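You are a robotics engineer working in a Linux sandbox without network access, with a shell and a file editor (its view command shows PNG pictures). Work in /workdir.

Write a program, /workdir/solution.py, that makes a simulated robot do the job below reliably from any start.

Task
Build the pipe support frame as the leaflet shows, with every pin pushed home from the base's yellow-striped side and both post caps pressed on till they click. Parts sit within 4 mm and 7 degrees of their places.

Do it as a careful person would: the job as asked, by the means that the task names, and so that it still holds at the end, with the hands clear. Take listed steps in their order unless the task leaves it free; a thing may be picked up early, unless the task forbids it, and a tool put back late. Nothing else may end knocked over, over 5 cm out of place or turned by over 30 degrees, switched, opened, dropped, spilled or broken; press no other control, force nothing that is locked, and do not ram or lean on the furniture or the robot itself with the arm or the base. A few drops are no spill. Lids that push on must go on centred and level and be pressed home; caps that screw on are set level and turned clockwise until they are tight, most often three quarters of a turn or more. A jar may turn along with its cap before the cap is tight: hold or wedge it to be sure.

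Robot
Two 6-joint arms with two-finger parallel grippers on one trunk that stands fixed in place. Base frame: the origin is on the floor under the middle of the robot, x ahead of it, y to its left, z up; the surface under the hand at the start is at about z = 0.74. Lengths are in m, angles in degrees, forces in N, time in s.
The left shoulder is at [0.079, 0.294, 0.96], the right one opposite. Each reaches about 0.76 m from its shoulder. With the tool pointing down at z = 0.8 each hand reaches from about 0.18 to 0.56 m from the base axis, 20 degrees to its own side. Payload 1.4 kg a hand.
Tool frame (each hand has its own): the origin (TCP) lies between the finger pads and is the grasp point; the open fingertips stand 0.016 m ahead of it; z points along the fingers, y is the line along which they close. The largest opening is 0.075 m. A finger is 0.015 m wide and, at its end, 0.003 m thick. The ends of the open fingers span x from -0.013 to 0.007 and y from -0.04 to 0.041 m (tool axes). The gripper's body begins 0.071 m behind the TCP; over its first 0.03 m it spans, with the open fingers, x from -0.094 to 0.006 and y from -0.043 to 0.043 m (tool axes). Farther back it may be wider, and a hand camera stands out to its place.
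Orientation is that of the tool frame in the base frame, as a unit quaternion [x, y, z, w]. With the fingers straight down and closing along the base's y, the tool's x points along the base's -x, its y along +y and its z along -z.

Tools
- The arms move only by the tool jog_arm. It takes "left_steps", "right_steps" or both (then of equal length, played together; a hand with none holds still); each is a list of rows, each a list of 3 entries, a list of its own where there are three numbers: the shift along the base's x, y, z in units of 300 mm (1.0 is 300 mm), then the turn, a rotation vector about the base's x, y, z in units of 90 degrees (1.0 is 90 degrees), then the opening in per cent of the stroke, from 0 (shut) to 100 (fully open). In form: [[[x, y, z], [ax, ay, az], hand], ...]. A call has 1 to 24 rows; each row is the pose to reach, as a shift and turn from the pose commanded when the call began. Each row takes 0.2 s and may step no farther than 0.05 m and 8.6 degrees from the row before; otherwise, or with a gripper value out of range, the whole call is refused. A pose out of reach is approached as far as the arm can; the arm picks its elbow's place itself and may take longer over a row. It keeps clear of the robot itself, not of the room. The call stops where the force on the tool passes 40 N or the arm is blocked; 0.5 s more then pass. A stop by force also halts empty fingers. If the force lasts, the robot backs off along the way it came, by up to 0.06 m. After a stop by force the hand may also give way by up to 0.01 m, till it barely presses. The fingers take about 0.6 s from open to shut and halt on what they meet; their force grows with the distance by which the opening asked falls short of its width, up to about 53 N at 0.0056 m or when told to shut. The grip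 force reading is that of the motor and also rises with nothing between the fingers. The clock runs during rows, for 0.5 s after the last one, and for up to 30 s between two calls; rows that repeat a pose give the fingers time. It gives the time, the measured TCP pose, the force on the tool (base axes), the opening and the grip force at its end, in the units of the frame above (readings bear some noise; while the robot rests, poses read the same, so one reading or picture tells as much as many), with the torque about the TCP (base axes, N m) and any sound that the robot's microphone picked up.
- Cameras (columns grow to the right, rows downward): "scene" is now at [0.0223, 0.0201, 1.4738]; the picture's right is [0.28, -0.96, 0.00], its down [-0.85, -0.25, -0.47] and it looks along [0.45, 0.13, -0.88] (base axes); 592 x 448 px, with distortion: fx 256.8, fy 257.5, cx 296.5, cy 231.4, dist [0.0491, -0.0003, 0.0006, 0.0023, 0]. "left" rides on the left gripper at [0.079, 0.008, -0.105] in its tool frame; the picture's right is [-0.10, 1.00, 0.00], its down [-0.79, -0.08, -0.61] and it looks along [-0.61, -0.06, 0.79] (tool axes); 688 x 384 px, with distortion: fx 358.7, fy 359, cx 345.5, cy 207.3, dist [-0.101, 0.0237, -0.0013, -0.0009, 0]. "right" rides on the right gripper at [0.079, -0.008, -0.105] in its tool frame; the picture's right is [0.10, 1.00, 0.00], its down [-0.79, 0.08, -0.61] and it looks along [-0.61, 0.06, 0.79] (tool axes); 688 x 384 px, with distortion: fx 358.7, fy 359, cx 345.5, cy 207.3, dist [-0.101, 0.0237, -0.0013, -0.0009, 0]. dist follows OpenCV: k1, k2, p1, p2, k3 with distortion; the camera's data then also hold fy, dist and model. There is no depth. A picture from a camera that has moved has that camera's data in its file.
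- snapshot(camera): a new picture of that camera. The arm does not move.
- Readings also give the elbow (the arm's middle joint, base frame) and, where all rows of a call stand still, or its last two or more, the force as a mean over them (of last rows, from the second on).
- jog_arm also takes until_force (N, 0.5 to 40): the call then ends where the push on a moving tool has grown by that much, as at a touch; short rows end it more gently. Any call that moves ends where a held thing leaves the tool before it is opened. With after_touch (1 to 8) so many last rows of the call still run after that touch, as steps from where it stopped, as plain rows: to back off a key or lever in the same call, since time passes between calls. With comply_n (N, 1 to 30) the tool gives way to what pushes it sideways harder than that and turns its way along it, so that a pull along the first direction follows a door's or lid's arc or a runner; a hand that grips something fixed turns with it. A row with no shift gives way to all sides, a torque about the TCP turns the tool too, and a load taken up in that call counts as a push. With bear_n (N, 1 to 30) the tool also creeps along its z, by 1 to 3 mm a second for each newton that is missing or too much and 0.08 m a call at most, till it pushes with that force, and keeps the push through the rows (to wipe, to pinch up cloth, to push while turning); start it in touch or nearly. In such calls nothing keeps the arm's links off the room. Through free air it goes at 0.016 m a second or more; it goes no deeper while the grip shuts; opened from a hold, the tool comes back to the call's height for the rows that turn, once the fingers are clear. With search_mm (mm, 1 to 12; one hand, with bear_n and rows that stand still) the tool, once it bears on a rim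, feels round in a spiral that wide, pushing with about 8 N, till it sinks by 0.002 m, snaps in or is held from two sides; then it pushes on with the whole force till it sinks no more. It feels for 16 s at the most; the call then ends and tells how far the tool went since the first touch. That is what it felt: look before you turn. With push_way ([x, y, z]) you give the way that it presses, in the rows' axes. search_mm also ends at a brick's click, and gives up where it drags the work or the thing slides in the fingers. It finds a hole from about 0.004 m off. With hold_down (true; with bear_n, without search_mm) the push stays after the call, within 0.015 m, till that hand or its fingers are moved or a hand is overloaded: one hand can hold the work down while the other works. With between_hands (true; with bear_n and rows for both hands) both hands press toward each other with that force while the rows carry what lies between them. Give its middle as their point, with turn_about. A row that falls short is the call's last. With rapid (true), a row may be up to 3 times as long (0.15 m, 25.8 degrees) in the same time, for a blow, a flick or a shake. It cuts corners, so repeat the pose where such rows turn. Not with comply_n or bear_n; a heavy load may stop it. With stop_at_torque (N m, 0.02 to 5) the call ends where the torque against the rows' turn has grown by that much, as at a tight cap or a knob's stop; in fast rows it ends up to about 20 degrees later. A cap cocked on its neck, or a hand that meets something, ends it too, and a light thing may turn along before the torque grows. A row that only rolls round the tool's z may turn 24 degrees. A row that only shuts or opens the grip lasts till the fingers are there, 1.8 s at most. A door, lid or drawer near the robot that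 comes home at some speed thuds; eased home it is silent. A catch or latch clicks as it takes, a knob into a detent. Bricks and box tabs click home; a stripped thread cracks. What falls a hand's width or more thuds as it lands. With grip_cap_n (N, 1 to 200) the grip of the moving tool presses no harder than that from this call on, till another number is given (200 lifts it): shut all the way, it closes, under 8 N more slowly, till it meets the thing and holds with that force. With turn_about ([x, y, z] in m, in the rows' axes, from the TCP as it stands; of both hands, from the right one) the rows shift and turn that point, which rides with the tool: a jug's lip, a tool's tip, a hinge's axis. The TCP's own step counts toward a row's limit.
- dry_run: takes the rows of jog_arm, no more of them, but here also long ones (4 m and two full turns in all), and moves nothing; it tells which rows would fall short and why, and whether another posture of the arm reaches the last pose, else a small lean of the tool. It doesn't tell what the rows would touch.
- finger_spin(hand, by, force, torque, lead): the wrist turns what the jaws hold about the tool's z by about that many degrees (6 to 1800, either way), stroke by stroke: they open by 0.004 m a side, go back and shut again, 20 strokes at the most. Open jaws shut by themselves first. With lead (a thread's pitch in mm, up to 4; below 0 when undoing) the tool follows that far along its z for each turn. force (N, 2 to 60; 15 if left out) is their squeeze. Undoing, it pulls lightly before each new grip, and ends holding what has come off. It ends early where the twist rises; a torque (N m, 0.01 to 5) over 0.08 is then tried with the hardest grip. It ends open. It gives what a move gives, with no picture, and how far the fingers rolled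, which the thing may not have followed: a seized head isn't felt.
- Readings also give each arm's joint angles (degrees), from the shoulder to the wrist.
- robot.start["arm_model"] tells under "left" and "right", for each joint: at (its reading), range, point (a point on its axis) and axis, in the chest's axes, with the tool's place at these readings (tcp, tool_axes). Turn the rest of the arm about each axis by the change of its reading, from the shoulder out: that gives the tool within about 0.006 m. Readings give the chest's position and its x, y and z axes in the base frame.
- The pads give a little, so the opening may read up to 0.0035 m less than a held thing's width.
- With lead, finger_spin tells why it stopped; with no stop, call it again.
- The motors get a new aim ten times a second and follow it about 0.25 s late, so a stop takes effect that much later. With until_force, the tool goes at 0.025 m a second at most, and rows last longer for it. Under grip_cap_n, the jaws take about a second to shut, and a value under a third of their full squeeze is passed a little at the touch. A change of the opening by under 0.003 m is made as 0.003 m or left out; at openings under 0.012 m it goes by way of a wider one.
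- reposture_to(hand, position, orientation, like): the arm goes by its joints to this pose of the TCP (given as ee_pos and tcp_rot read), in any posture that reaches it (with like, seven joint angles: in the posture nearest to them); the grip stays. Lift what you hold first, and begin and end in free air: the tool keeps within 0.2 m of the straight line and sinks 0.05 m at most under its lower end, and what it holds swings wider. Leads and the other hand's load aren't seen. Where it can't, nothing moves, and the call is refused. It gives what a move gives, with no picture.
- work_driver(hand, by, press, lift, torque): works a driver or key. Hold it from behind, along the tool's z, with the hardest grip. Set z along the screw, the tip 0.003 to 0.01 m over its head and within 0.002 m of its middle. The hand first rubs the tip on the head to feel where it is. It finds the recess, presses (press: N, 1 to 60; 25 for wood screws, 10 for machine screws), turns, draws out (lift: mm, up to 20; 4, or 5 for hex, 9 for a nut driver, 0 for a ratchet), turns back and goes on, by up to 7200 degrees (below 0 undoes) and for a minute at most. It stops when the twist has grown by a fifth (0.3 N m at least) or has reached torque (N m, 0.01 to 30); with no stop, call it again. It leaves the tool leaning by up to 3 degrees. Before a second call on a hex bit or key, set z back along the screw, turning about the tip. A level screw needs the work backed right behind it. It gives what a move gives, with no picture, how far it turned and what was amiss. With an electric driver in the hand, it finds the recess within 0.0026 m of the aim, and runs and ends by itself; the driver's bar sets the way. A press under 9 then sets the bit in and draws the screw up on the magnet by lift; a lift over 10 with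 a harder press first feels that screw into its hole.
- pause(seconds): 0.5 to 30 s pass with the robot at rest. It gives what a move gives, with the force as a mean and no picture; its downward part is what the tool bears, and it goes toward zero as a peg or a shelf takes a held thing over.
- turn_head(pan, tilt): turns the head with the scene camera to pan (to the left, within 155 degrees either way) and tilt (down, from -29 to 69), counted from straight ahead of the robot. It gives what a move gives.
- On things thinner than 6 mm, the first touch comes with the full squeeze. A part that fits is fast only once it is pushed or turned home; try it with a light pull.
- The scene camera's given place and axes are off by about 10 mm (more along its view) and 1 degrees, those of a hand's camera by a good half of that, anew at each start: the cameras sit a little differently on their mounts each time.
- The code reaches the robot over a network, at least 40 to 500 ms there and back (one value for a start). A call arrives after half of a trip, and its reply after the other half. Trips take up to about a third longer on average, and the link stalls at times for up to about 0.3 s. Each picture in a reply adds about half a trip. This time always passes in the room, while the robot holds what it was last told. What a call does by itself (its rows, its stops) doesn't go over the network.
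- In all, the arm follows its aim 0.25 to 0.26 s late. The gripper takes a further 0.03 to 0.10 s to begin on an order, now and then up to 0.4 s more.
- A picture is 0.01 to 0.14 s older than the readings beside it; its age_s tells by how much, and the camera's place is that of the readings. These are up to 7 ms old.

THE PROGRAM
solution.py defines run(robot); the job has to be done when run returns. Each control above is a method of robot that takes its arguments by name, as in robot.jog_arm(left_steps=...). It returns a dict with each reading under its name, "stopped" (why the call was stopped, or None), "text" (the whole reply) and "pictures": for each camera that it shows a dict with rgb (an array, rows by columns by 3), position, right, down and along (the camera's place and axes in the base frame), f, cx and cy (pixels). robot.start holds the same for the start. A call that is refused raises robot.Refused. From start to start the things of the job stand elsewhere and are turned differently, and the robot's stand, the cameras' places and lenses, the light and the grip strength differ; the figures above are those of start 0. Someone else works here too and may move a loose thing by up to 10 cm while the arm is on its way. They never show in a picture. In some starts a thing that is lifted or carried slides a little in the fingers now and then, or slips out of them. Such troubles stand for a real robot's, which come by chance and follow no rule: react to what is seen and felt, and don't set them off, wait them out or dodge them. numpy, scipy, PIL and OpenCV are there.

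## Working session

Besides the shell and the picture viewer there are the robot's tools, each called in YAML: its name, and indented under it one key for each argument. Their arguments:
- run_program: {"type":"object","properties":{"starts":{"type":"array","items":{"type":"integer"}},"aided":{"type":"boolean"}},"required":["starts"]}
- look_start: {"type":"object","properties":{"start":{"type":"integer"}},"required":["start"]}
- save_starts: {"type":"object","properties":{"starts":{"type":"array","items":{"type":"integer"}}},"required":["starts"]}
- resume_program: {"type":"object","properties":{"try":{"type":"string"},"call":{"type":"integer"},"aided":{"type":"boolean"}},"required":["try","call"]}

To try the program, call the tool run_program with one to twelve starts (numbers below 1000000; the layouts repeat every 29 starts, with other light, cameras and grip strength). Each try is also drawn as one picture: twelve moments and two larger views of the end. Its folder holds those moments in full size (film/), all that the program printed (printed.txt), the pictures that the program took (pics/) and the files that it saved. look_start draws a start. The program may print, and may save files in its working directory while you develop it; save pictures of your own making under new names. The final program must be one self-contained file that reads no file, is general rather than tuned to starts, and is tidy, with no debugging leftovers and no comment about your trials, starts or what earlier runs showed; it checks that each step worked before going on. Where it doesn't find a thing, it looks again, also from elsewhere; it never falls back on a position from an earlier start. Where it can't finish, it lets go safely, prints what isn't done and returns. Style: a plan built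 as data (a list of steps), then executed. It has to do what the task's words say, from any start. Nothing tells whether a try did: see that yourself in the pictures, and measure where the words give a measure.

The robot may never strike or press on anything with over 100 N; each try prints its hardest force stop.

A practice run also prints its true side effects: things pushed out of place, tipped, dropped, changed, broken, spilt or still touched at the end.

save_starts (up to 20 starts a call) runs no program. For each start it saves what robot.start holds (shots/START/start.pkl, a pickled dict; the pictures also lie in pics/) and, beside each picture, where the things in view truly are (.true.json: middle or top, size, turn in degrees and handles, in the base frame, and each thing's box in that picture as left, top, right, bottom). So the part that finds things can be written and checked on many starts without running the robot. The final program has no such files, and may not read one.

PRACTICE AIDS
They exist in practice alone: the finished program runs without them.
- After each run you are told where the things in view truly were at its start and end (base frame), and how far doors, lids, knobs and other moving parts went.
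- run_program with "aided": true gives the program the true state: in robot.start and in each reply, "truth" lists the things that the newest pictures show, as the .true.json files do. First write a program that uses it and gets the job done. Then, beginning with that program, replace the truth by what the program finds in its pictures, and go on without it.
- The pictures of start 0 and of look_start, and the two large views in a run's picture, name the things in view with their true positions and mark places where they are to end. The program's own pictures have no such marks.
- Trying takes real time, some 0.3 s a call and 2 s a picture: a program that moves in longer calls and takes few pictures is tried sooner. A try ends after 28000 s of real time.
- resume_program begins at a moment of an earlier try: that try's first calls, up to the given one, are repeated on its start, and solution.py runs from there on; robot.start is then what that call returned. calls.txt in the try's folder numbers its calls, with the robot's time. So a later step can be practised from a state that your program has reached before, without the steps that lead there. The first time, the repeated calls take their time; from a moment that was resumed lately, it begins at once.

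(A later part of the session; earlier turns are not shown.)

```bash
cd /workdir; cat src/55_bench.py src/60_grips.py src/65_survey.py
```

```text
# ---------------------------------------------------------------- the bench: things, arms and cameras

FIT_FLOOR = spread(0.3, 0.1)
SUPPORT = {"base": 0.5, "post": 0.5, "bar": 0.5, "pin": 0.5, "cradle": 0.55, "cap": 0.55, "rack": 0.4, "holder": 0.4,
           "leaflet": 0.5}


def size_of(cov):
    """How far off, in m, a point some 2 cm from a pose's origin may be."""
    return np.sqrt(np.diag(cov) @ [1, 1, 1, 4e-4, 4e-4, 4e-4] / 3)


class Thing:
    """A thing on the bench. The belief holds its pose in its parent's axes: an arm's, the base's, or the room's."""

    def __init__(self, kind):
        self.kind, self.shape, self.parent = kind, SHAPES[kind], None

    @property
    def loose(self):
        return self.parent is None and self.kind in GRIPS


class Bench:
    def __init__(self, robot):
        self.robot, self.belief, self.rng = robot, Belief(), np.random.default_rng(0)
        self.things, self.keep_out, self.caution, self.clicked = [], [], 1.6, False
        self.arms = [Arm(self, "left", 1), Arm(self, "right", -1)]
        self.lenses = {}
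        self.belief.set("scene", np.eye(4), spread((6, 6, 11), 0.9))
        for arm in self.arms:
            arm.take_in(robot.start)
            arm.command = arm.joints
            near_enough = Fit(arm.reading, np.diag([1 / 0.007 ** 2] * 3 + [0] * 3))
            self.belief.learn(arm.guess(), near_enough, FIT_FLOOR)

    def other(self, arm):
        return self.arms[arm is self.arms[0]]

    def of_kind(self, kind):
        return [thing for thing in self.things if thing.kind == kind]

    def guess(self, thing):
        if isinstance(thing, Arm):
            return thing.guess()
        return self.guess(thing.parent) @ self.belief[thing] if thing.parent else self.belief[thing]

    def place(self, thing):
        if isinstance(thing, Arm):
            return thing.tool
        return self.place(thing.parent) @ self.belief.means[thing] if thing.parent else self.belief.means[thing]

    def put(self, thing, parent, place, cov):
        """From now on the thing stands at place in its parent's axes."""
        for arm in self.arms:
            arm.load = thing if arm is parent else None if arm.load is thing else arm.load
        thing.parent = parent
        self.belief.set(thing, place, cov)
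        if thing not in self.things:
            self.things.append(thing)
        return thing

    def lose(self, thing):
        """Forgets a thing that is no longer where it was."""
        self.put(thing, None, np.eye(4), spread(0, 0))
        self.things.remove(thing)

    def bodies(self, things):
        return [(self.place(thing), thing.shape.bulk) for thing in things]

    def obstacles(self, arm=None, but=(), more=(), arms=True):
        """All that the arm has to keep clear of, but for some things, and with more bodies."""
        bodies = self.bodies(thing for thing in self.things if thing not in but and (not arm or thing.parent is not arm))
        others = self.other(arm).bodies() if arm and arms else []
        return Obstacles([(np.eye(4), ROOM), *self.keep_out, *bodies, *others, *more])

    def gap_to_fixtures(self, thing, places):
        """The least room between a thing at some places and all that is not to be moved."""
        fixtures = self.bodies(other for other in self.things if other.parent is None and not other.loose and other is not thing)
        return Obstacles(self.keep_out + fixtures).room([(places.reshape(-1, 4, 4), thing.shape.skin, 0)]).min()

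    def loose_in(self, bodies):
        """The loose parts that lie in or close by some boxes."""
        obstacles = Obstacles([(shift(z=-1), ROOM[:1]), *bodies])
        return [part for part in self.things
                if part.loose and obstacles.room([(self.place(part)[None], part.shape.skin, 0)])[0] < 0.012]

    def jog(self, paths, touching=False):
        """Leads arms through equally long runs of postures. Unless they are touching, their trims follow their lag."""
        for first in range(0, len(next(iter(paths.values()))), 22):
            pieces = {arm: path[first:first + 22] for arm, path in paths.items()}
            reply = self.robot.jog_arm(**{arm.name + "_steps": arm.rows(piece) for arm, piece in pieces.items()})
            self.clicked |= any(sound in str(reply.get("heard")) for sound in ("snap", "click"))
            for arm in self.arms:
                arm.take_in(reply)
            for arm, piece in pieces.items():
                arm.command = piece[-1] + arm.trim
                if reply["stopped"] or any(key.startswith(arm.name + " hand out of reach") for key in reply):
                    arm.take_in(self.robot.pause(seconds=0.5))
                    arm.command, arm.trim = arm.joints, np.zeros(6)
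                elif not touching:
                    arm.trim = np.clip(arm.command - arm.joints, -FREE_LAG, FREE_LAG)
            if reply["stopped"]:
                raise Setback(reply["stopped"])
        return reply

    # ------------------------------------------------------------ seeing

    def snap(self, arm=None):
        """A picture by a hand's camera, or by the scene camera."""
        name = arm.name if arm else "scene"
        picture = self.lenses[name] = Picture(self.robot.snapshot(camera=name)["pictures"][name], arm)
        return picture

    def eye(self, picture):
        return picture.arm.camera() if picture.arm else self.belief.fixed(picture.given) @ self.belief["scene"]

    def screens(self, arm, but=()):
        """What may stand between the arm's camera and a thing, other than its own hand."""
        found = [(self.place(thing), thing.shape.solids, 0.8 * MM) for thing in self.things if thing not in but]
        for other in self.arms:
            if other is not arm:
                limbs = other.bodies()[1:]
                found.append((other.tool, hand_solids(round(other.width)), 3 * MM))
                found += [(place, [Solid(list(itertools.product(*bulk[0])))], 0) for place, bulk in limbs]
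        return found + [(np.eye(4), [STAND], 3 * MM)]

    def screen_off(self, picture, camera, screens, place, shape, slack=0.0):
        """Tells the picture which of the screens may hide a shape at place from a camera."""
        back = inverse(camera)
        picture.blockers = []
        if picture.arm:
            hand = inverse(self.belief.means[picture.arm, "camera"])
            picture.blockers.append((hand, hand_solids(round(picture.arm.width)), 1.2 * MM))
        target = apply(back @ place, shape.skin)
        seen = picture.project(target)
        low, high, far = seen.min(axis=0) - 8 - slack, seen.max(axis=0) + 8 + slack, target[:, 2].max()
        for where, solids, margin in screens:
            corners = apply(back @ where, np.vstack([solid.corners for solid in solids]))
            pixels = picture.project(corners)
            if corners[:, 2].min() < far and corners[:, 2].max() > 0 and (
                    corners[:, 2].min() < 0.02 or ((pixels.max(axis=0) > low) & (pixels.min(axis=0) < high)).all()):
                picture.blockers.append((back @ where, solids, margin))

    def match(self, picture, thing, slack=0):
        """Fits a thing in a picture; slack is the covariance of a move that it may have made."""
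        eye = self.eye(picture)
        guess = eye.inverse() @ self.guess(thing)
        self.screen_off(picture, eye.mean, self.screens(picture.arm, [thing]), self.place(thing), thing.shape, 40)
        return fit(picture, thing.shape, guess.mean, self.belief.doubt(guess) + FIT_FLOOR + slack)

    def measure(self, picture, thing):
        """Refines a thing's pose from a picture. Gives None if too little of it is in view, else whether it is there."""
        found = self.match(picture, thing)
        if found.points < 12:
            return None
        if found.support < SUPPORT[thing.kind] or found.surprise > 30:
            return False
        self.belief.learn(self.eye(picture).inverse() @ self.guess(thing), found, FIT_FLOOR)
        return True

    def follow(self, pictures, thing, slack):
        """Looks whether a thing has made a move of covariance slack, and if so takes that over. Gives whether it has."""
        means, start = self.belief.means, self.belief.means[thing]
        options = [start @ inverse(self.place(thing)) @ self.eye(picture).mean @ self.match(picture, thing, slack).place
                   for picture in pictures]
        scores = []
        for option in (start, *options):
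            means[thing] = option
            fits = [self.match(picture, thing, slack / 100) for picture in pictures]
            scores.append(np.mean([found.support * found.points / (found.points + 10) for found in fits]))
        best = int(np.argmax(scores[1:]))
        moved = scores[1 + best] > max(scores[0] + 0.08, SUPPORT[thing.kind] - 0.05)
        means[thing] = options[best] if moved else start
        if moved:
            self.belief.loosen(thing, slack / 10)
        return moved

    def measure_hand(self, picture):
        """Learns from the fingers in a picture how the camera sits on the hand."""
        arm = picture.arm
        guess, picture.blockers = self.belief[arm, "camera"].inverse(), []
        found = fit(picture, hand_shape(round(arm.width)), guess.mean, self.belief.doubt(guess) + FIT_FLOOR, 4)
        if found.support > 0.5:
            self.belief.learn(guess, found, spread((0.7, 0.3, 1.2), 0.3))

    def look(self, arm, thing, slack, landmarks=()):
        """Takes a picture and measures a thing that may have moved by slack; gives whether it was seen."""
        picture = self.snap(arm)
        for landmark in landmarks:
            self.measure(picture, landmark)
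        self.follow([picture], thing, slack)
        return bool(self.measure(picture, thing))

    def viewpoints(self, arm, point, distances, more=()):
        """Tool poses, free to take, from which the arm's camera has a point in the part that the fingers leave open."""
        mount = self.belief.means[arm, "camera"]
        yaws = np.arange(-100, 101, 25) - 25 * arm.side + self.rng.uniform(-12, 12)
        tools = np.array([pose(point) @ tool_turn(yaw, pitch) @ pose(-apply(mount, unit([0, -0.22, 1]) * distance))
                          for yaw in yaws for pitch in (-15, 0, 15, 30, 45) for distance in distances])
        margin = self.caution * 0.018
        cost = arm.rate(tools[:, None], self.obstacles(arm, more=more), least=margin, ample=margin + 0.01, laden=True)
        return tools[np.isfinite(cost)]

    def best_view(self, arm, point, things, wanted, more=()):
        """The tool pose from which a look at the things leaves least doubt about the wanted guesses."""
        tools = self.viewpoints(arm, point, (0.17, 0.23, 0.31), more)
        tools = tools[self.rng.permutation(len(tools))[:36]]
        picture, mount = self.lenses[arm.name], self.belief.means[arm, "camera"]
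        guesses = [self.guess(thing) for thing in things]
        screens = [self.screens(arm, [thing]) for thing in things]
        here, best = arm.joints, (np.inf, None)
        for tool, joints in zip(tools, arm.solve(tools)):
            arm.joints = joints
            eye = arm.camera().inverse()
            arm.joints = here
            slopes, noises = [], []
            for thing, guess, screen in zip(things, guesses, screens):
                self.screen_off(picture, tool @ mount, screen, guess.mean, thing.shape)
                outline = Outline(picture, thing.shape, (eye @ guess).mean)
                if len(outline.at) >= 20:
                    jacobian = outline.jacobian()
                    slopes.append((eye @ guess).slope)
                    noises.append(np.linalg.inv((jacobian.T * outline.weight) @ jacobian + np.eye(6)) + FIT_FLOOR)
            if slopes:
                left = [self.belief.doubt_after(guess, np.vstack(slopes), block_diag(*noises)) for guess in wanted]
                score = max(map(size_of, left)) * (1 + 0.3 * np.linalg.norm((joints - here) * LEVERS))
                best = min(best, (score, tool), key=lambda pair: pair[0])
        return best[1]


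# ---------------------------------------------------------------- ways to hold the parts, and their places

PAD = np.array([-1, 0, 6]) * MM
FINGERTIP = np.array([1, 0, 16]) * MM


class Grips:
    """The ways to hold or push a kind of part: the tool's poses in its axes, its widths there (mm) and their costs.

    Each way comes from a spot (point in mm, turn of the jaws, width, cost) and a lean about the line
    along which the jaws close. The twins are the turns that leave the part looking the same.
    """

    def __init__(self, spots, leans, best_lean, twins, cants=(0,), contact=PAD):
        ways = [(pose(np.array(point) * MM) @ tool_turn(turn, lean) @ pose(-contact), width,
                 cost + min(((abs(lean) - best_lean) / 50) ** 2, 2)) for point, turn, width, cost in spots for lean in leans]
        self.holds, self.widths, self.costs = map(np.array, zip(*ways))
        self.twins, self.cants = np.array(twins), np.array(cants)
        self.every = np.ones(len(ways), bool)


def turns_about(axis, count):
    return [spin(axis, 360 * i / count) for i in range(count)]


CANTS = 0, -9, 9, -18, 18
ALL_ROUND = *range(-165, -60, 15), *range(-60, 61, 10), *range(75, 181, 15)
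GRIPS = {
    "post": Grips([((0, 0, z), 0, 30, cost) for z, cost in ((168, 0), (148, 0), (117, 0.2), (85, 0.5))],
                  ALL_ROUND, 20, turns_about(EZ, 4), CANTS),
    "bar": Grips([((x, 0, 18), 0, 30, (x / 35) ** 2) for x in (-58, -40, -30, -15, 15, 30, 40, 58)],
                 range(-40, 41, 8), 0, turns_about(EZ, 2), CANTS),
    "pin": Grips([((-33, 0, 5), 0, 18, 0), ((-36, 0, 5), 0, 18, 0.5), ((-34, 0, 7.5), 0, 18, 1), ((-30, 0, 7.5), 180, 18, 1)],
                 (0, 10, *range(20, 51, 5)), 35, turns_about(EX, 36)),
    "cradle": Grips([((0, 0, 20), 0, 39, 0), ((0, 0, 27), 90, 44, 0.3)], ALL_ROUND, 10, turns_about(EZ, 2), CANTS),
    "cap": Grips([((0, 0, 18), 0, 36, 0)], ALL_ROUND, 10, turns_about(EZ, 4), CANTS),
}
PUSHES = {
    "post": Grips([((0, 0, POST_LENGTH), 0, 24, 0)], range(-20, 21, 10), 0, turns_about(EZ, 4), contact=FINGERTIP),
    "bar": Grips([((x, 0, BAR_HEIGHT), 0, 12, abs(x) / 10) for x in (-30, -15, 15, 30)], range(-30, 31, 10), 0,
                 turns_about(EZ, 2), contact=FINGERTIP),
    "pin": Grips([((-PIN_TIP - 2, 0, 0), 0, 0, 0)], range(30, 76, 5), 55, turns_about(EX, 36), contact=FINGERTIP),
    "cradle": Grips([((0, 0, 22), 0, 0, 0)], range(-30, 31, 10), 0, turns_about(EZ, 4), contact=FINGERTIP),
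    "cap": Grips([((0, 0, CAP_HEIGHT), 0, 0, 0)], range(-20, 21, 5), 0, turns_about(EZ, 24), contact=FINGERTIP),
}
# How each kind can lie on the table; the first is the one from which it is built in.
RESTS = {
    "post": [np.eye(4), shift(-0.095, 0, 0.015) @ spin(EY, 90)],
    "bar": [np.eye(4), shift(0, 0.015, 0.02) @ spin(EX, 90)],
    "pin": [shift(z=0.0069) @ spin(EY, 5.6)],
    "cradle": [np.eye(4), shift(z=0.03) @ spin(EX, 180), shift(0, 0.015, 0.0195) @ spin(EX, 90),
               shift(-0.015, 0, 0.022) @ spin(EY, 90)],
    "cap": [np.eye(4), shift(z=0.023) @ spin(EX, 180), shift(-0.012, 0, 0.018) @ spin(EY, 90)],
}


@dataclass(eq=False)
class Slot:
    """A part's place in the base's axes. It slides in by `travel` (m) along `way`, led by the parts in `led_by`."""
    name: str
    kind: str
    place: np.ndarray
    way: np.ndarray
    travel: float
    led_by: tuple = ()
    part: Thing = None


def post_slot(side):
    return Slot(f"{SIDES[side]} post", "post", shift(side * POST_X * MM, 0, PLATE * MM), -EZ, (SOCKET_TOP - PLATE) * MM)


def pin_slot(post, hole):
    in_socket = PLATE + hole < SOCKET_TOP
    face = SOCKET_HALF if in_socket else POST_HALF
    place = post.place @ shift(0, (-face - PIN_SHOULDER) * MM, hole * MM) @ spin(EZ, 90)
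    return Slot(f"pin at {hole} mm in the {post.name}", "pin", place, EY, (PIN_TIP - PIN_SHOULDER) * MM,
                () if in_socket else (post,))


def bar_slot(name, posts, hole):
    return Slot(f"{name} crossbar", "bar", shift(z=(PLATE + hole + HOLE) * MM), -EZ, (POST_LENGTH - hole - HOLE) * MM, posts)


def cradle_slot(bar):
    place = bar.place @ shift(z=(BAR_HEIGHT - CRADLE_LEGS) * MM)
    return Slot(f"cradle on the {bar.name}", "cradle", place, -EZ, CRADLE_LEGS * MM, (bar,))


def cap_slot(post):
    place = post.place @ shift(z=(POST_LENGTH - CAP_PLUG) * MM)
    return Slot(f"cap on the {post.name}", "cap", place, -EZ, CAP_PLUG * MM, (post,))


SIDES = {-1: "left", 1: "right"}


def leaflet_slots():
    """The places in the order in which the leaflet fills them."""
    posts = tuple(post_slot(side) for side in SIDES)
    lower, upper = (bar_slot(name, posts, hole) for name, hole in zip(("lower", "upper"), RINGED_HOLES))
    return [*posts,
            *(pin_slot(post, POST_HOLES[0]) for post in posts),
            *(pin_slot(post, RINGED_HOLES[0]) for post in posts),
            lower,
            cradle_slot(lower),
            *(pin_slot(post, RINGED_HOLES[1]) for post in posts),
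            upper,
            cradle_slot(upper),
            *(cap_slot(post) for post in posts)]


HOVER = 0.012
PLAY = 14


def by_width(grips, chosen, rate):
    """Costs for the chosen ways to hold, rated in groups of one width; inf for the others."""
    costs = None
    for width in np.unique(grips.widths[chosen]):
        group = np.flatnonzero(chosen & (grips.widths == width))
        found = rate(grips.holds[group], width)
        costs = np.full((len(chosen), *found.shape[1:]), np.inf) if costs is None else costs
        costs[group] = found
    return costs


def pick_sweeps(place, holds, grips):
    """Tool poses up from a part at place, by hold, twin, cant, way out and distance."""
    tools = place @ grips.twins @ holds[:, None]
    axes = unit(np.cross(tools[..., :3, 1], EZ))
    turns = Rotation.from_rotvec((axes[:, :, None] * grips.cants[:, None] * DEG).reshape(-1, 3)).as_matrix()
    canted = np.repeat(tools[:, :, None], len(grips.cants), axis=2).reshape(-1, 4, 4) @ pose(PAD)
    canted[:, :3, :3] = turns @ canted[:, :3, :3]
    return ways_out(canted @ pose(-PAD), 0.05).reshape(*tools.shape[:2], len(grips.cants), 3, 4, 4, 4)


def pick_costs(arm, grips, place, obstacles, chosen):
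    """What it costs to take a part from place, by hold, twin, cant and way in."""
    def rate(holds, width):
        sweeps = pick_sweeps(place, holds, grips)
        cost = np.full(sweeps.shape[:4], np.inf)
        jaws = sweeps[:, :, 0, 0, 0, 2, :3]
        live = (np.abs(jaws[..., 1]) < (0.3 if len(grips.twins) > 4 else 0.72)) & (jaws[..., 2] < 0.1)
        if live.any():
            cost[live] = arm.rate(sweeps[live].reshape(-1, 4, 4, 4), obstacles, width + PLAY).reshape(-1, *cost.shape[2:])
        return cost + (8 * jaws[..., 1, None, None]) ** 2 + (grips.cants[:, None] / 9.0) ** 2

    return by_width(grips, chosen, rate)


def put_sweeps(goals, way, travel, holds):
    """Tool poses from a part's goals back out of its place, by hold, goal and distance."""
    backs = shifts(-way * np.r_[np.linspace(0, travel, 2 + int(travel / 0.03)), travel + HOVER][:, None])
    return backs @ (goals @ holds[:, None])[:, :, None]


def put_costs(arm, grips, goals, way, travel, obstacles, chosen):
    """What it costs to bring a part to each of some goals, by hold and goal."""
    def rate(holds, width):
        sweeps = put_sweeps(goals, way, travel, holds)
        return arm.rate(sweeps.reshape(-1, *sweeps.shape[2:]), obstacles, width + 8).reshape(sweeps.shape[:2])

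    return by_width(grips, chosen, rate)


class Surveyor:
    def __init__(self, bench):
        self.bench = bench
```

```bash
cd /workdir; cat src/70_handle.py src/75_base.py
```

```text
# ---------------------------------------------------------------- taking parts up and putting them down

ON_TABLE = spread((1, 1, 0.2), (0.05, 0.05, 1))
NUDGED = spread((25, 25, 0.3), (0.05, 0.05, 12))
GRIPPED = spread((1, 0.4, 1), (0.6, 1.2, 0.6))
SLID = spread((5, 0.5, 5), (1, 7, 1))


def in_axes(place, cov):
    """A covariance given in the axes of a pose's parent, at the pose's origin, turned into its own axes."""
    turn = adjoint(inverse(pose(turn=place[:3, :3])))
    return turn @ cov @ turn.T


@dataclass
class Grasp:
    """A way to take a part: the indices are those of pick_costs."""
    cost: float
    arm: Arm
    part: Thing
    hold: int
    twin: int
    cant: int
    way: int


class Handler:
    def __init__(self, bench):
        self.bench, self.belief = bench, bench.belief
        self.work_area = []

    def picks(self, arm, part, place, chosen, but=()):
        """pick_costs for a part, were it to lie at place, and were some things not there."""
        obstacles = self.bench.obstacles(arm, [part, *but], [(place, part.shape.bulk)], arms=False)
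        return pick_costs(arm, GRIPS[part.kind], place, obstacles, chosen)

    def choose(self, part, later, place=None, but=()):
        """The cheapest grasp of a part, given what each arm's holds cost later on, or None."""
        grasps = []
        for arm, costs in later.items():
            if np.isfinite(costs).any():
                total = self.picks(arm, part, self.bench.place(part) if place is None else place, np.isfinite(costs), but)
                total += (costs + GRIPS[part.kind].costs)[:, None, None, None]
                grasps.append(Grasp(total.min(), arm, part, *np.unravel_index(total.argmin(), total.shape)))
        return min((grasp for grasp in grasps if np.isfinite(grasp.cost)), key=lambda grasp: grasp.cost, default=None)

    def approach(self, grasp):
        """The tool's poses from the grasp outwards."""
        grips = GRIPS[grasp.part.kind]
        sweeps = pick_sweeps(self.bench.place(grasp.part), grips.holds[[grasp.hold]], grips)
        return sweeps[0, grasp.twin, grasp.cant, grasp.way]

    def confirm(self, arm, part):
        """Measures a part that is about to be taken, and makes sure that it still lies as the grasp was planned."""
        before = self.bench.place(part)
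        self.belief.loosen(part, in_axes(before, ON_TABLE))
        if not self.bench.look(arm, part, in_axes(before, NUDGED / (16 if part.kind == "pin" else 1))):
            raise Setback(f"a {part.kind} isn't where it was")
        distance, angle = gap(before, self.bench.place(part))
        if distance > 0.01 or angle > 8:
            raise Setback(f"a {part.kind} has moved")

    def take(self, grasp):
        """Grips a part and lifts it."""
        arm, part, grips = grasp.arm, grasp.part, GRIPS[grasp.part.kind]
        self.bench.other(arm).park()
        arm.opening = STROKE
        arm.travel(self.approach(grasp)[3])
        self.confirm(arm, part)
        arm.opening = grips.widths[grasp.hold] + PLAY
        arm.glide(self.approach(grasp)[3])
        arm.glide(self.approach(grasp)[2])
        self.bench.measure(self.bench.snap(arm), part)
        arm.glide(self.approach(grasp)[1])
        arm.settle(self.approach(grasp)[0], 0.8)
        off = step_between(self.approach(grasp)[0] @ pose(PAD), arm.tool @ pose(PAD))
        if np.linalg.norm(off[:3]) > 4 * MM:
            raise Setback(f"something keeps the fingers off a {part.kind}")
        arm.set_grip(0, touching=True)
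        if abs(arm.width - grips.widths[grasp.hold]) > 5:
            raise Setback(f"the {part.kind} isn't between the fingers")
        hold = nudge(grips.holds[grasp.hold] @ pose(PAD), off * [1, 0, 1, 0, 1, 0]) @ pose(-PAD)
        self.bench.put(part, arm, inverse(hold), spread(0, 0))
        self.loosen_load(arm, GRIPPED * (4 if grasp.cant else 1))
        arm.glide(shift(z=0.02) @ arm.tool, 5)
        arm.withdraw()
        self.check_load(arm, [self.bench.snap(arm)])

    def about_pads(self, arm, cov):
        """A covariance of the load's pose in the fingers, given in tool axes about the pads, in the load's axes."""
        to_load = adjoint(inverse(self.belief.means[arm.load]) @ pose(PAD))
        return to_load @ cov @ to_load.T

    def loosen_load(self, arm, cov):
        self.belief.loosen(arm.load, self.about_pads(arm, cov))

    def check_load(self, arm, pictures):
        """Measures how the load sits in the fingers, where it may have slid; gives whether it sits as it did."""
        if arm.width < 8:
            raise Setback(f"the {arm.load.kind} has slipped out")
        self.loosen_load(arm, SLID / 400)
        slid = self.bench.follow(pictures, arm.load, self.about_pads(arm, SLID))
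        return any([self.bench.measure(picture, arm.load) for picture in pictures]) and not slid

    def spots(self, part, rest, avoid):
        """Free places for a part to rest in, by spot and turn; the spots nearest to it come first."""
        here = self.bench.place(part)[:3, 3]
        grid = np.array([(x, y, TABLE) for x in np.arange(0.21, 0.64, 0.02) for y in np.arange(-0.6, 0.6, 0.02)])
        grid = grid[np.argsort(np.linalg.norm(grid - here, axis=1))]
        places = shifts(grid)[:, None] @ np.array(turns_about(EZ, 8)) @ rest
        others = self.bench.bodies(thing for thing in self.bench.things if thing is not part)
        obstacles = Obstacles([(shift(0.03, 0, -0.05), ROOM[:1]), *self.bench.keep_out, *others, *avoid])
        corners = np.vstack([list(itertools.product(*limits)) for limits in part.shape.bulk])
        flat = places.reshape(-1, 4, 4)
        free = self.bench.bare(corners @ np.swapaxes(flat[:, :3, :3], 1, 2) + flat[:, None, :3, 3]).all(axis=1)
        free[free] = obstacles.room([(flat[free], part.shape.skin, 0)]) > 0.022
        found, free = [], free.reshape(places.shape[:2])
        for i in np.flatnonzero(free.any(axis=1)):
            if all(np.linalg.norm(grid[i] - grid[j]) > 0.055 or (free[i] & ~free[j]).any() for j in found):
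                found.append(i)
        return [places[i][free[i]] for i in found]

    def set_down(self, arm, place):
        """Puts the load down on the table."""
        part = arm.load
        arm.travel(shift(z=HOVER + 0.008) @ place @ inverse(self.belief.means[part]))
        self.check_load(arm, [self.bench.snap(arm)])
        goal = place @ inverse(self.belief.means[part])
        arm.glide(shift(z=0.008) @ goal)
        arm.probe(goal, -EZ, np.arange(4, -16, -2.5) * MM, [PAD])
        arm.set_grip(arm.width + 12)
        self.bench.put(part, None, place, in_axes(place, 4 * ON_TABLE))
        arm.withdraw()
        arm.set_grip(STROKE)
        self.bench.look(arm, part, in_axes(place, NUDGED / 9))

    def move(self, part, rests, suits=None, avoid=()):
        """Moves a part to the nearest free place that suits(place); gives whether there is one that a hand can do."""
        grips, here = GRIPS[part.kind], self.bench.place(part)
        picks = {arm: self.picks(arm, part, here, grips.every).min(axis=(1, 2, 3)) + grips.costs for arm in self.bench.arms}
        arms = sorted((arm for arm in picks if np.isfinite(picks[arm].min())), key=lambda arm: picks[arm].min())
        for rest, more, arm in itertools.product(rests, (self.work_area, []), arms):
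            obstacles = self.bench.obstacles(arm, [part], arms=False)
            for places in self.spots(part, rest, [*avoid, *more])[:40]:
                later = put_costs(arm, grips, places, -EZ, 0, obstacles, picks[arm] < picks[arm].min() + 5)
                totals = (later + picks[arm][:, None]).min(axis=0)
                for i in np.argsort(totals)[:4]:
                    if np.isfinite(totals[i]) and (suits is None or suits(places[i])):
                        self.take(self.choose(part, {arm: later[:, i]}))
                        self.set_down(arm, places[i])
                        return True
        return False

    def free(self, part):
        """Clears away what keeps the hands from a part; gives whether there was anything."""
        others = [other for other in self.bench.things if other.loose and other is not part]
        any_hold = {arm: np.zeros(len(GRIPS[part.kind].holds)) for arm in self.bench.arms}
        grasp = not self.choose(part, any_hold) and self.choose(part, any_hold, but=others)
        room = grasp.arm.swept(self.approach(grasp)) if grasp else []
        return any(self.move(other, RESTS[other.kind][:2], avoid=room) for other in self.bench.loose_in(room) if other is not part)

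    def clear(self, bodies, but=()):
        """Moves the loose parts, but for some, out of some boxes."""
        for _ in range(12):
            in_the_way = [part for part in self.bench.loose_in(bodies) if part not in but]
            if not in_the_way:
                return
            in_the_way.sort(key=lambda part: -np.ptp(part.shape.skin, axis=0).max())
            if not any(self.move(part, RESTS[part.kind][:2], avoid=bodies) for part in in_the_way):
                if not any(self.free(part) for part in in_the_way):
                    break
        raise Setback(f"a {in_the_way[0].kind} can't be moved out of the way")

    def lay_anew(self, parts, later):
        """Lays one of some parts so that a hold suits both there and later on, or else turns it or frees it."""
        rests = RESTS[parts[0].kind]
        if not (any(self.move(part, rests, lambda place: self.choose(part, later, place)) for part in parts)
                or any(self.move(part, rests, lambda place: gap(place, self.bench.place(part))[1] > 80) for part in parts)
                or any(self.free(part) for part in parts)):
            raise Setback(f"no {parts[0].kind} can be taken")

    def unload(self, arm):
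        """Puts down what the hand holds, in any way that it can rest."""
        part, hold = arm.load, inverse(self.belief.means[arm.load])
        obstacles = self.bench.obstacles(arm)
        for rest, avoid in itertools.product(RESTS[part.kind], (self.work_area, [])):
            for places in self.spots(part, rest, avoid):
                places = (places[:, None] @ GRIPS[part.kind].twins).reshape(-1, 4, 4)
                costs = arm.rate(put_sweeps(places, -EZ, 0, hold[None])[0], obstacles, arm.width + 10, least=0)
                if np.isfinite(costs.min()):
                    return self.set_down(arm, places[costs.argmin()])
        raise Setback(f"no place to put the {part.kind} down")


# ---------------------------------------------------------------- sliding the base into a good place

SOCKET_HOLDS = [(side, shift(side * POST_X * MM, 0, 0.046) @ tool_turn(turn, lean) @ pose(-PAD), ((lean - 10) / 40) ** 2)
                for side in (-1, 1) for turn in (0, 90, 180, 270) for lean in (-10, 10, 30, 45)]
SOCKET_OPENING = 2 * SOCKET_HALF + 20
FOOTPRINT = np.array([((-140, 140), (-55, 55), (0, 200))]) * MM
WORK_AREA = np.array([((-170, 170), (-120, 100), (0, 200))]) * MM


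def flat_pose(x, y, yaw):
    return shift(x, y, TABLE) @ spin(EZ, yaw)


def flat_line(*corners):
    """Poses on the table through some corners (x, y, yaw), close together."""
    legs = [np.linspace(a, b, 2 + int(np.linalg.norm((b - a) / [0.012, 0.012, 6])))[1:]
            for a, b in zip(np.array(corners), np.array(corners[1:]))]
    return np.array([flat_pose(*point) for point in np.vstack([corners[:1], *legs])])


def beads_of(arm, joints):
    """Balls that cover an arm and its hand at each posture: their middles and their radii."""
    frames = arm.frames(joints)
    hand = [(6, np.array([(x, y, z) for x in (-70, -15) for y in (-22, 22) for z in (-65,)] + [(-15, 0, -15)]) * MM, 0.036)]
    parts = [(joint, points[::2], radius) for joint, points, radius in arm.limbs] + hand
    middles = [points @ np.swapaxes(frames[:, joint, :3, :3], 1, 2) + frames[:, joint, None, :3, 3] for joint, points, _ in parts]
    return np.hstack(middles), np.hstack([[radius] * len(points) for _, points, radius in parts])


@dataclass
class Haul:
    """A stretch of the base's way, with each arm's hold in the base's axes."""
    path: np.ndarray
    holds: dict


class Mover:
    """Slides the heavy base over the table, one hand on each socket."""

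    def __init__(self, bench, base):
        self.bench, self.base = bench, base

    def hauls(self, path):
        """Splits a way into the fewest stretches that the hands can do without a new grip, or gives None."""
        obstacles = self.bench.obstacles(but=[self.base, *(thing for thing in self.bench.things if thing.loose)])
        tools = path @ np.array([hold for _, hold, _ in SOCKET_HOLDS])[:, None]
        sweeps = np.stack([tools, shift(z=0.035) @ tools], axis=2).reshape(-1, 2, 4, 4)
        left, right = self.bench.arms
        costs = [arm.rate(sweeps, obstacles, SOCKET_OPENING, 0.012, 0.03).reshape(tools.shape[:2]) for arm in (left, right)]
        balls = [[beads_of(arm, arm.solve(run)) if np.isfinite(cost).any() else None for run, cost in zip(tools, rated)]
                 for arm, rated in zip((left, right), costs)]
        pairs = {}
        for (i, a), (j, b) in itertools.product(enumerate(SOCKET_HOLDS), repeat=2):
            cost = costs[0][i] + costs[1][j] + a[2] + b[2]
            live = np.isfinite(cost)
            if a[0] != b[0] and live.any():
                (here, near), (there, far) = balls[0][i], balls[1][j]
                apart = (np.linalg.norm(here[live, :, None] - there[live, None], axis=3) - near[:, None] - far).min(axis=(1, 2))
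                cost[live] += np.where(apart > 0.025, np.clip(2 - apart / 0.03, 0, None), np.inf)
                pairs[i, j] = cost
        best = {0: (0, [])}
        for start in range(len(path) - 1):
            for (i, j), cost in pairs.items() if start in best else ():
                worst = np.maximum.accumulate(cost[start:])
                for end in start + 1 + np.flatnonzero(np.isfinite(worst[1:])):
                    total = best[start][0] + 5 + worst[end - start]
                    if total < best.get(end, (np.inf,))[0]:
                        haul = Haul(path[start:end + 1], {left: SOCKET_HOLDS[i][1], right: SOCKET_HOLDS[j][1]})
                        best[end] = total, best[start][1] + [haul]
        return best.get(len(path) - 1, (np.inf, None))

    def plan(self, goal):
        """The hauls that bring the base to goal (x, y, yaw), turning it on a free patch where need be."""
        place = self.bench.place(self.base)
        start = np.array([*place[:2, 3], heading(place)])
        least = min(0.012, self.bench.gap_to_fixtures(self.base, place) - 2 * MM)
        turn, ways = wrap(goal[2] - start[2]), []
        for yaw in start[2] + np.array([turn, turn - 360 * np.sign(turn)][:1 + (abs(turn) > 120)]):
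            end = (*goal[:2], yaw)
            ways.append(flat_line(start, end))
            for x, y in itertools.product((0.34, 0.37, 0.4, 0.43), goal[1] + np.array([-0.06, -0.03, 0, 0.03, 0.06])):
                ways.append(flat_line(start, (x, y, start[2]), (x, y, yaw), end))
        ways = [(len(path) / 8 + 2 * len(self.bench.loose_in([(step, FOOTPRINT) for step in path])), path) for path in ways
                if self.bench.gap_to_fixtures(self.base, path) > least]
        plans = []
        for cost, path in sorted(ways, key=lambda way: way[0]):
            more, hauls = self.hauls(path)
            if hauls:
                plans.append((cost + more, hauls))
            if len(plans) == 3:
                break
        if not plans:
            raise Setback("the hands can't bring the base into place")
        return min(plans, key=lambda plan: plan[0])[1]

    def swept(self, hauls):
        """The boxes that the base and the hands pass through."""
        bodies = [(step, FOOTPRINT) for haul in hauls for step in haul.path]
        for haul in hauls:
            for arm, hold in haul.holds.items():
                bodies += arm.swept(haul.path[::2] @ hold)
        return bodies

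    def felt(self, haul):
        """The base's pose on the table, (x, y, yaw), as the hands that hold it tell."""
        own = np.array([apply(hold, PAD) for hold in haul.holds.values()])
        pads = np.array([apply(arm.tool, PAD) for arm in haul.holds])
        yaw = (np.arctan2(*(pads[1] - pads[0])[1::-1]) - np.arctan2(*(own[1] - own[0])[1::-1])) / DEG
        return np.array([*pads.mean(axis=0)[:2], yaw])

    def lead(self, haul, path):
        self.bench.jog({arm: arm.solve(path @ hold) for arm, hold in haul.holds.items()}, touching=True)

    def haul(self, haul):
        """Grips both sockets, slides the base along a stretch, and lets go."""
        bench, base = self.bench, self.base
        for arm in bench.arms:
            arm.park()
        for arm, hold in haul.holds.items():
            arm.opening = STROKE
            arm.travel(shift(z=0.035) @ bench.place(base) @ hold)
            self.find_again(arm)
        for arm, hold in haul.holds.items():
            arm.opening = SOCKET_OPENING
            arm.retreat = shift(z=0.035) @ bench.place(base) @ hold
            arm.glide(arm.retreat)
            arm.settle(bench.place(base) @ hold, 1.5)
        for arm in haul.holds:
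            arm.set_grip(0, touching=True)
            if abs(arm.width - 2 * SOCKET_HALF) > 5:
                raise Setback("the fingers miss the base's socket")
        path = haul.path.copy()
        fade = np.linspace(1, 0, len(path))[:, None] * step_between(path[0], bench.place(base))
        path = np.array([nudge(step, off) for step, off in zip(path, fade)])
        try:
            self.lead(haul, np.array([step for a, b in zip(path, path[1:]) for step in line_between(a, b, 7, 3.1)]))
            aim = path[-1]
            for _ in range(4):
                miss = step_between(flat_pose(*self.felt(haul)), path[-1]) * [1, 1, 0, 0, 0, 1]
                if np.linalg.norm(miss[:3]) < 3 * MM and abs(miss[5]) < 1.5 * DEG:
                    break
                aim, before = nudge(aim, 0.8 * miss), aim
                self.lead(haul, line_between(before, aim, 4, 2))
        finally:
            place = flat_pose(*self.felt(haul))
            bench.put(base, None, place, spread((4, 4, 0.2), (0.05, 0.05, 2)))
            self.lead(haul, np.array([place] * 3))
            for arm in haul.holds:
                arm.set_grip(SOCKET_OPENING)
                arm.glide(shift(z=0.035) @ arm.tool)
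                arm.retreat = None
        for arm in haul.holds:
            arm.set_grip(STROKE)
            bench.look(arm, base, NUDGED / 9)

    def find_again(self, arm):
        before = self.bench.place(self.base)
        if not self.bench.look(arm, self.base, NUDGED / 4) or gap(before, self.bench.place(self.base))[0] > 0.02:
            raise Setback("the base isn't where it was")
```

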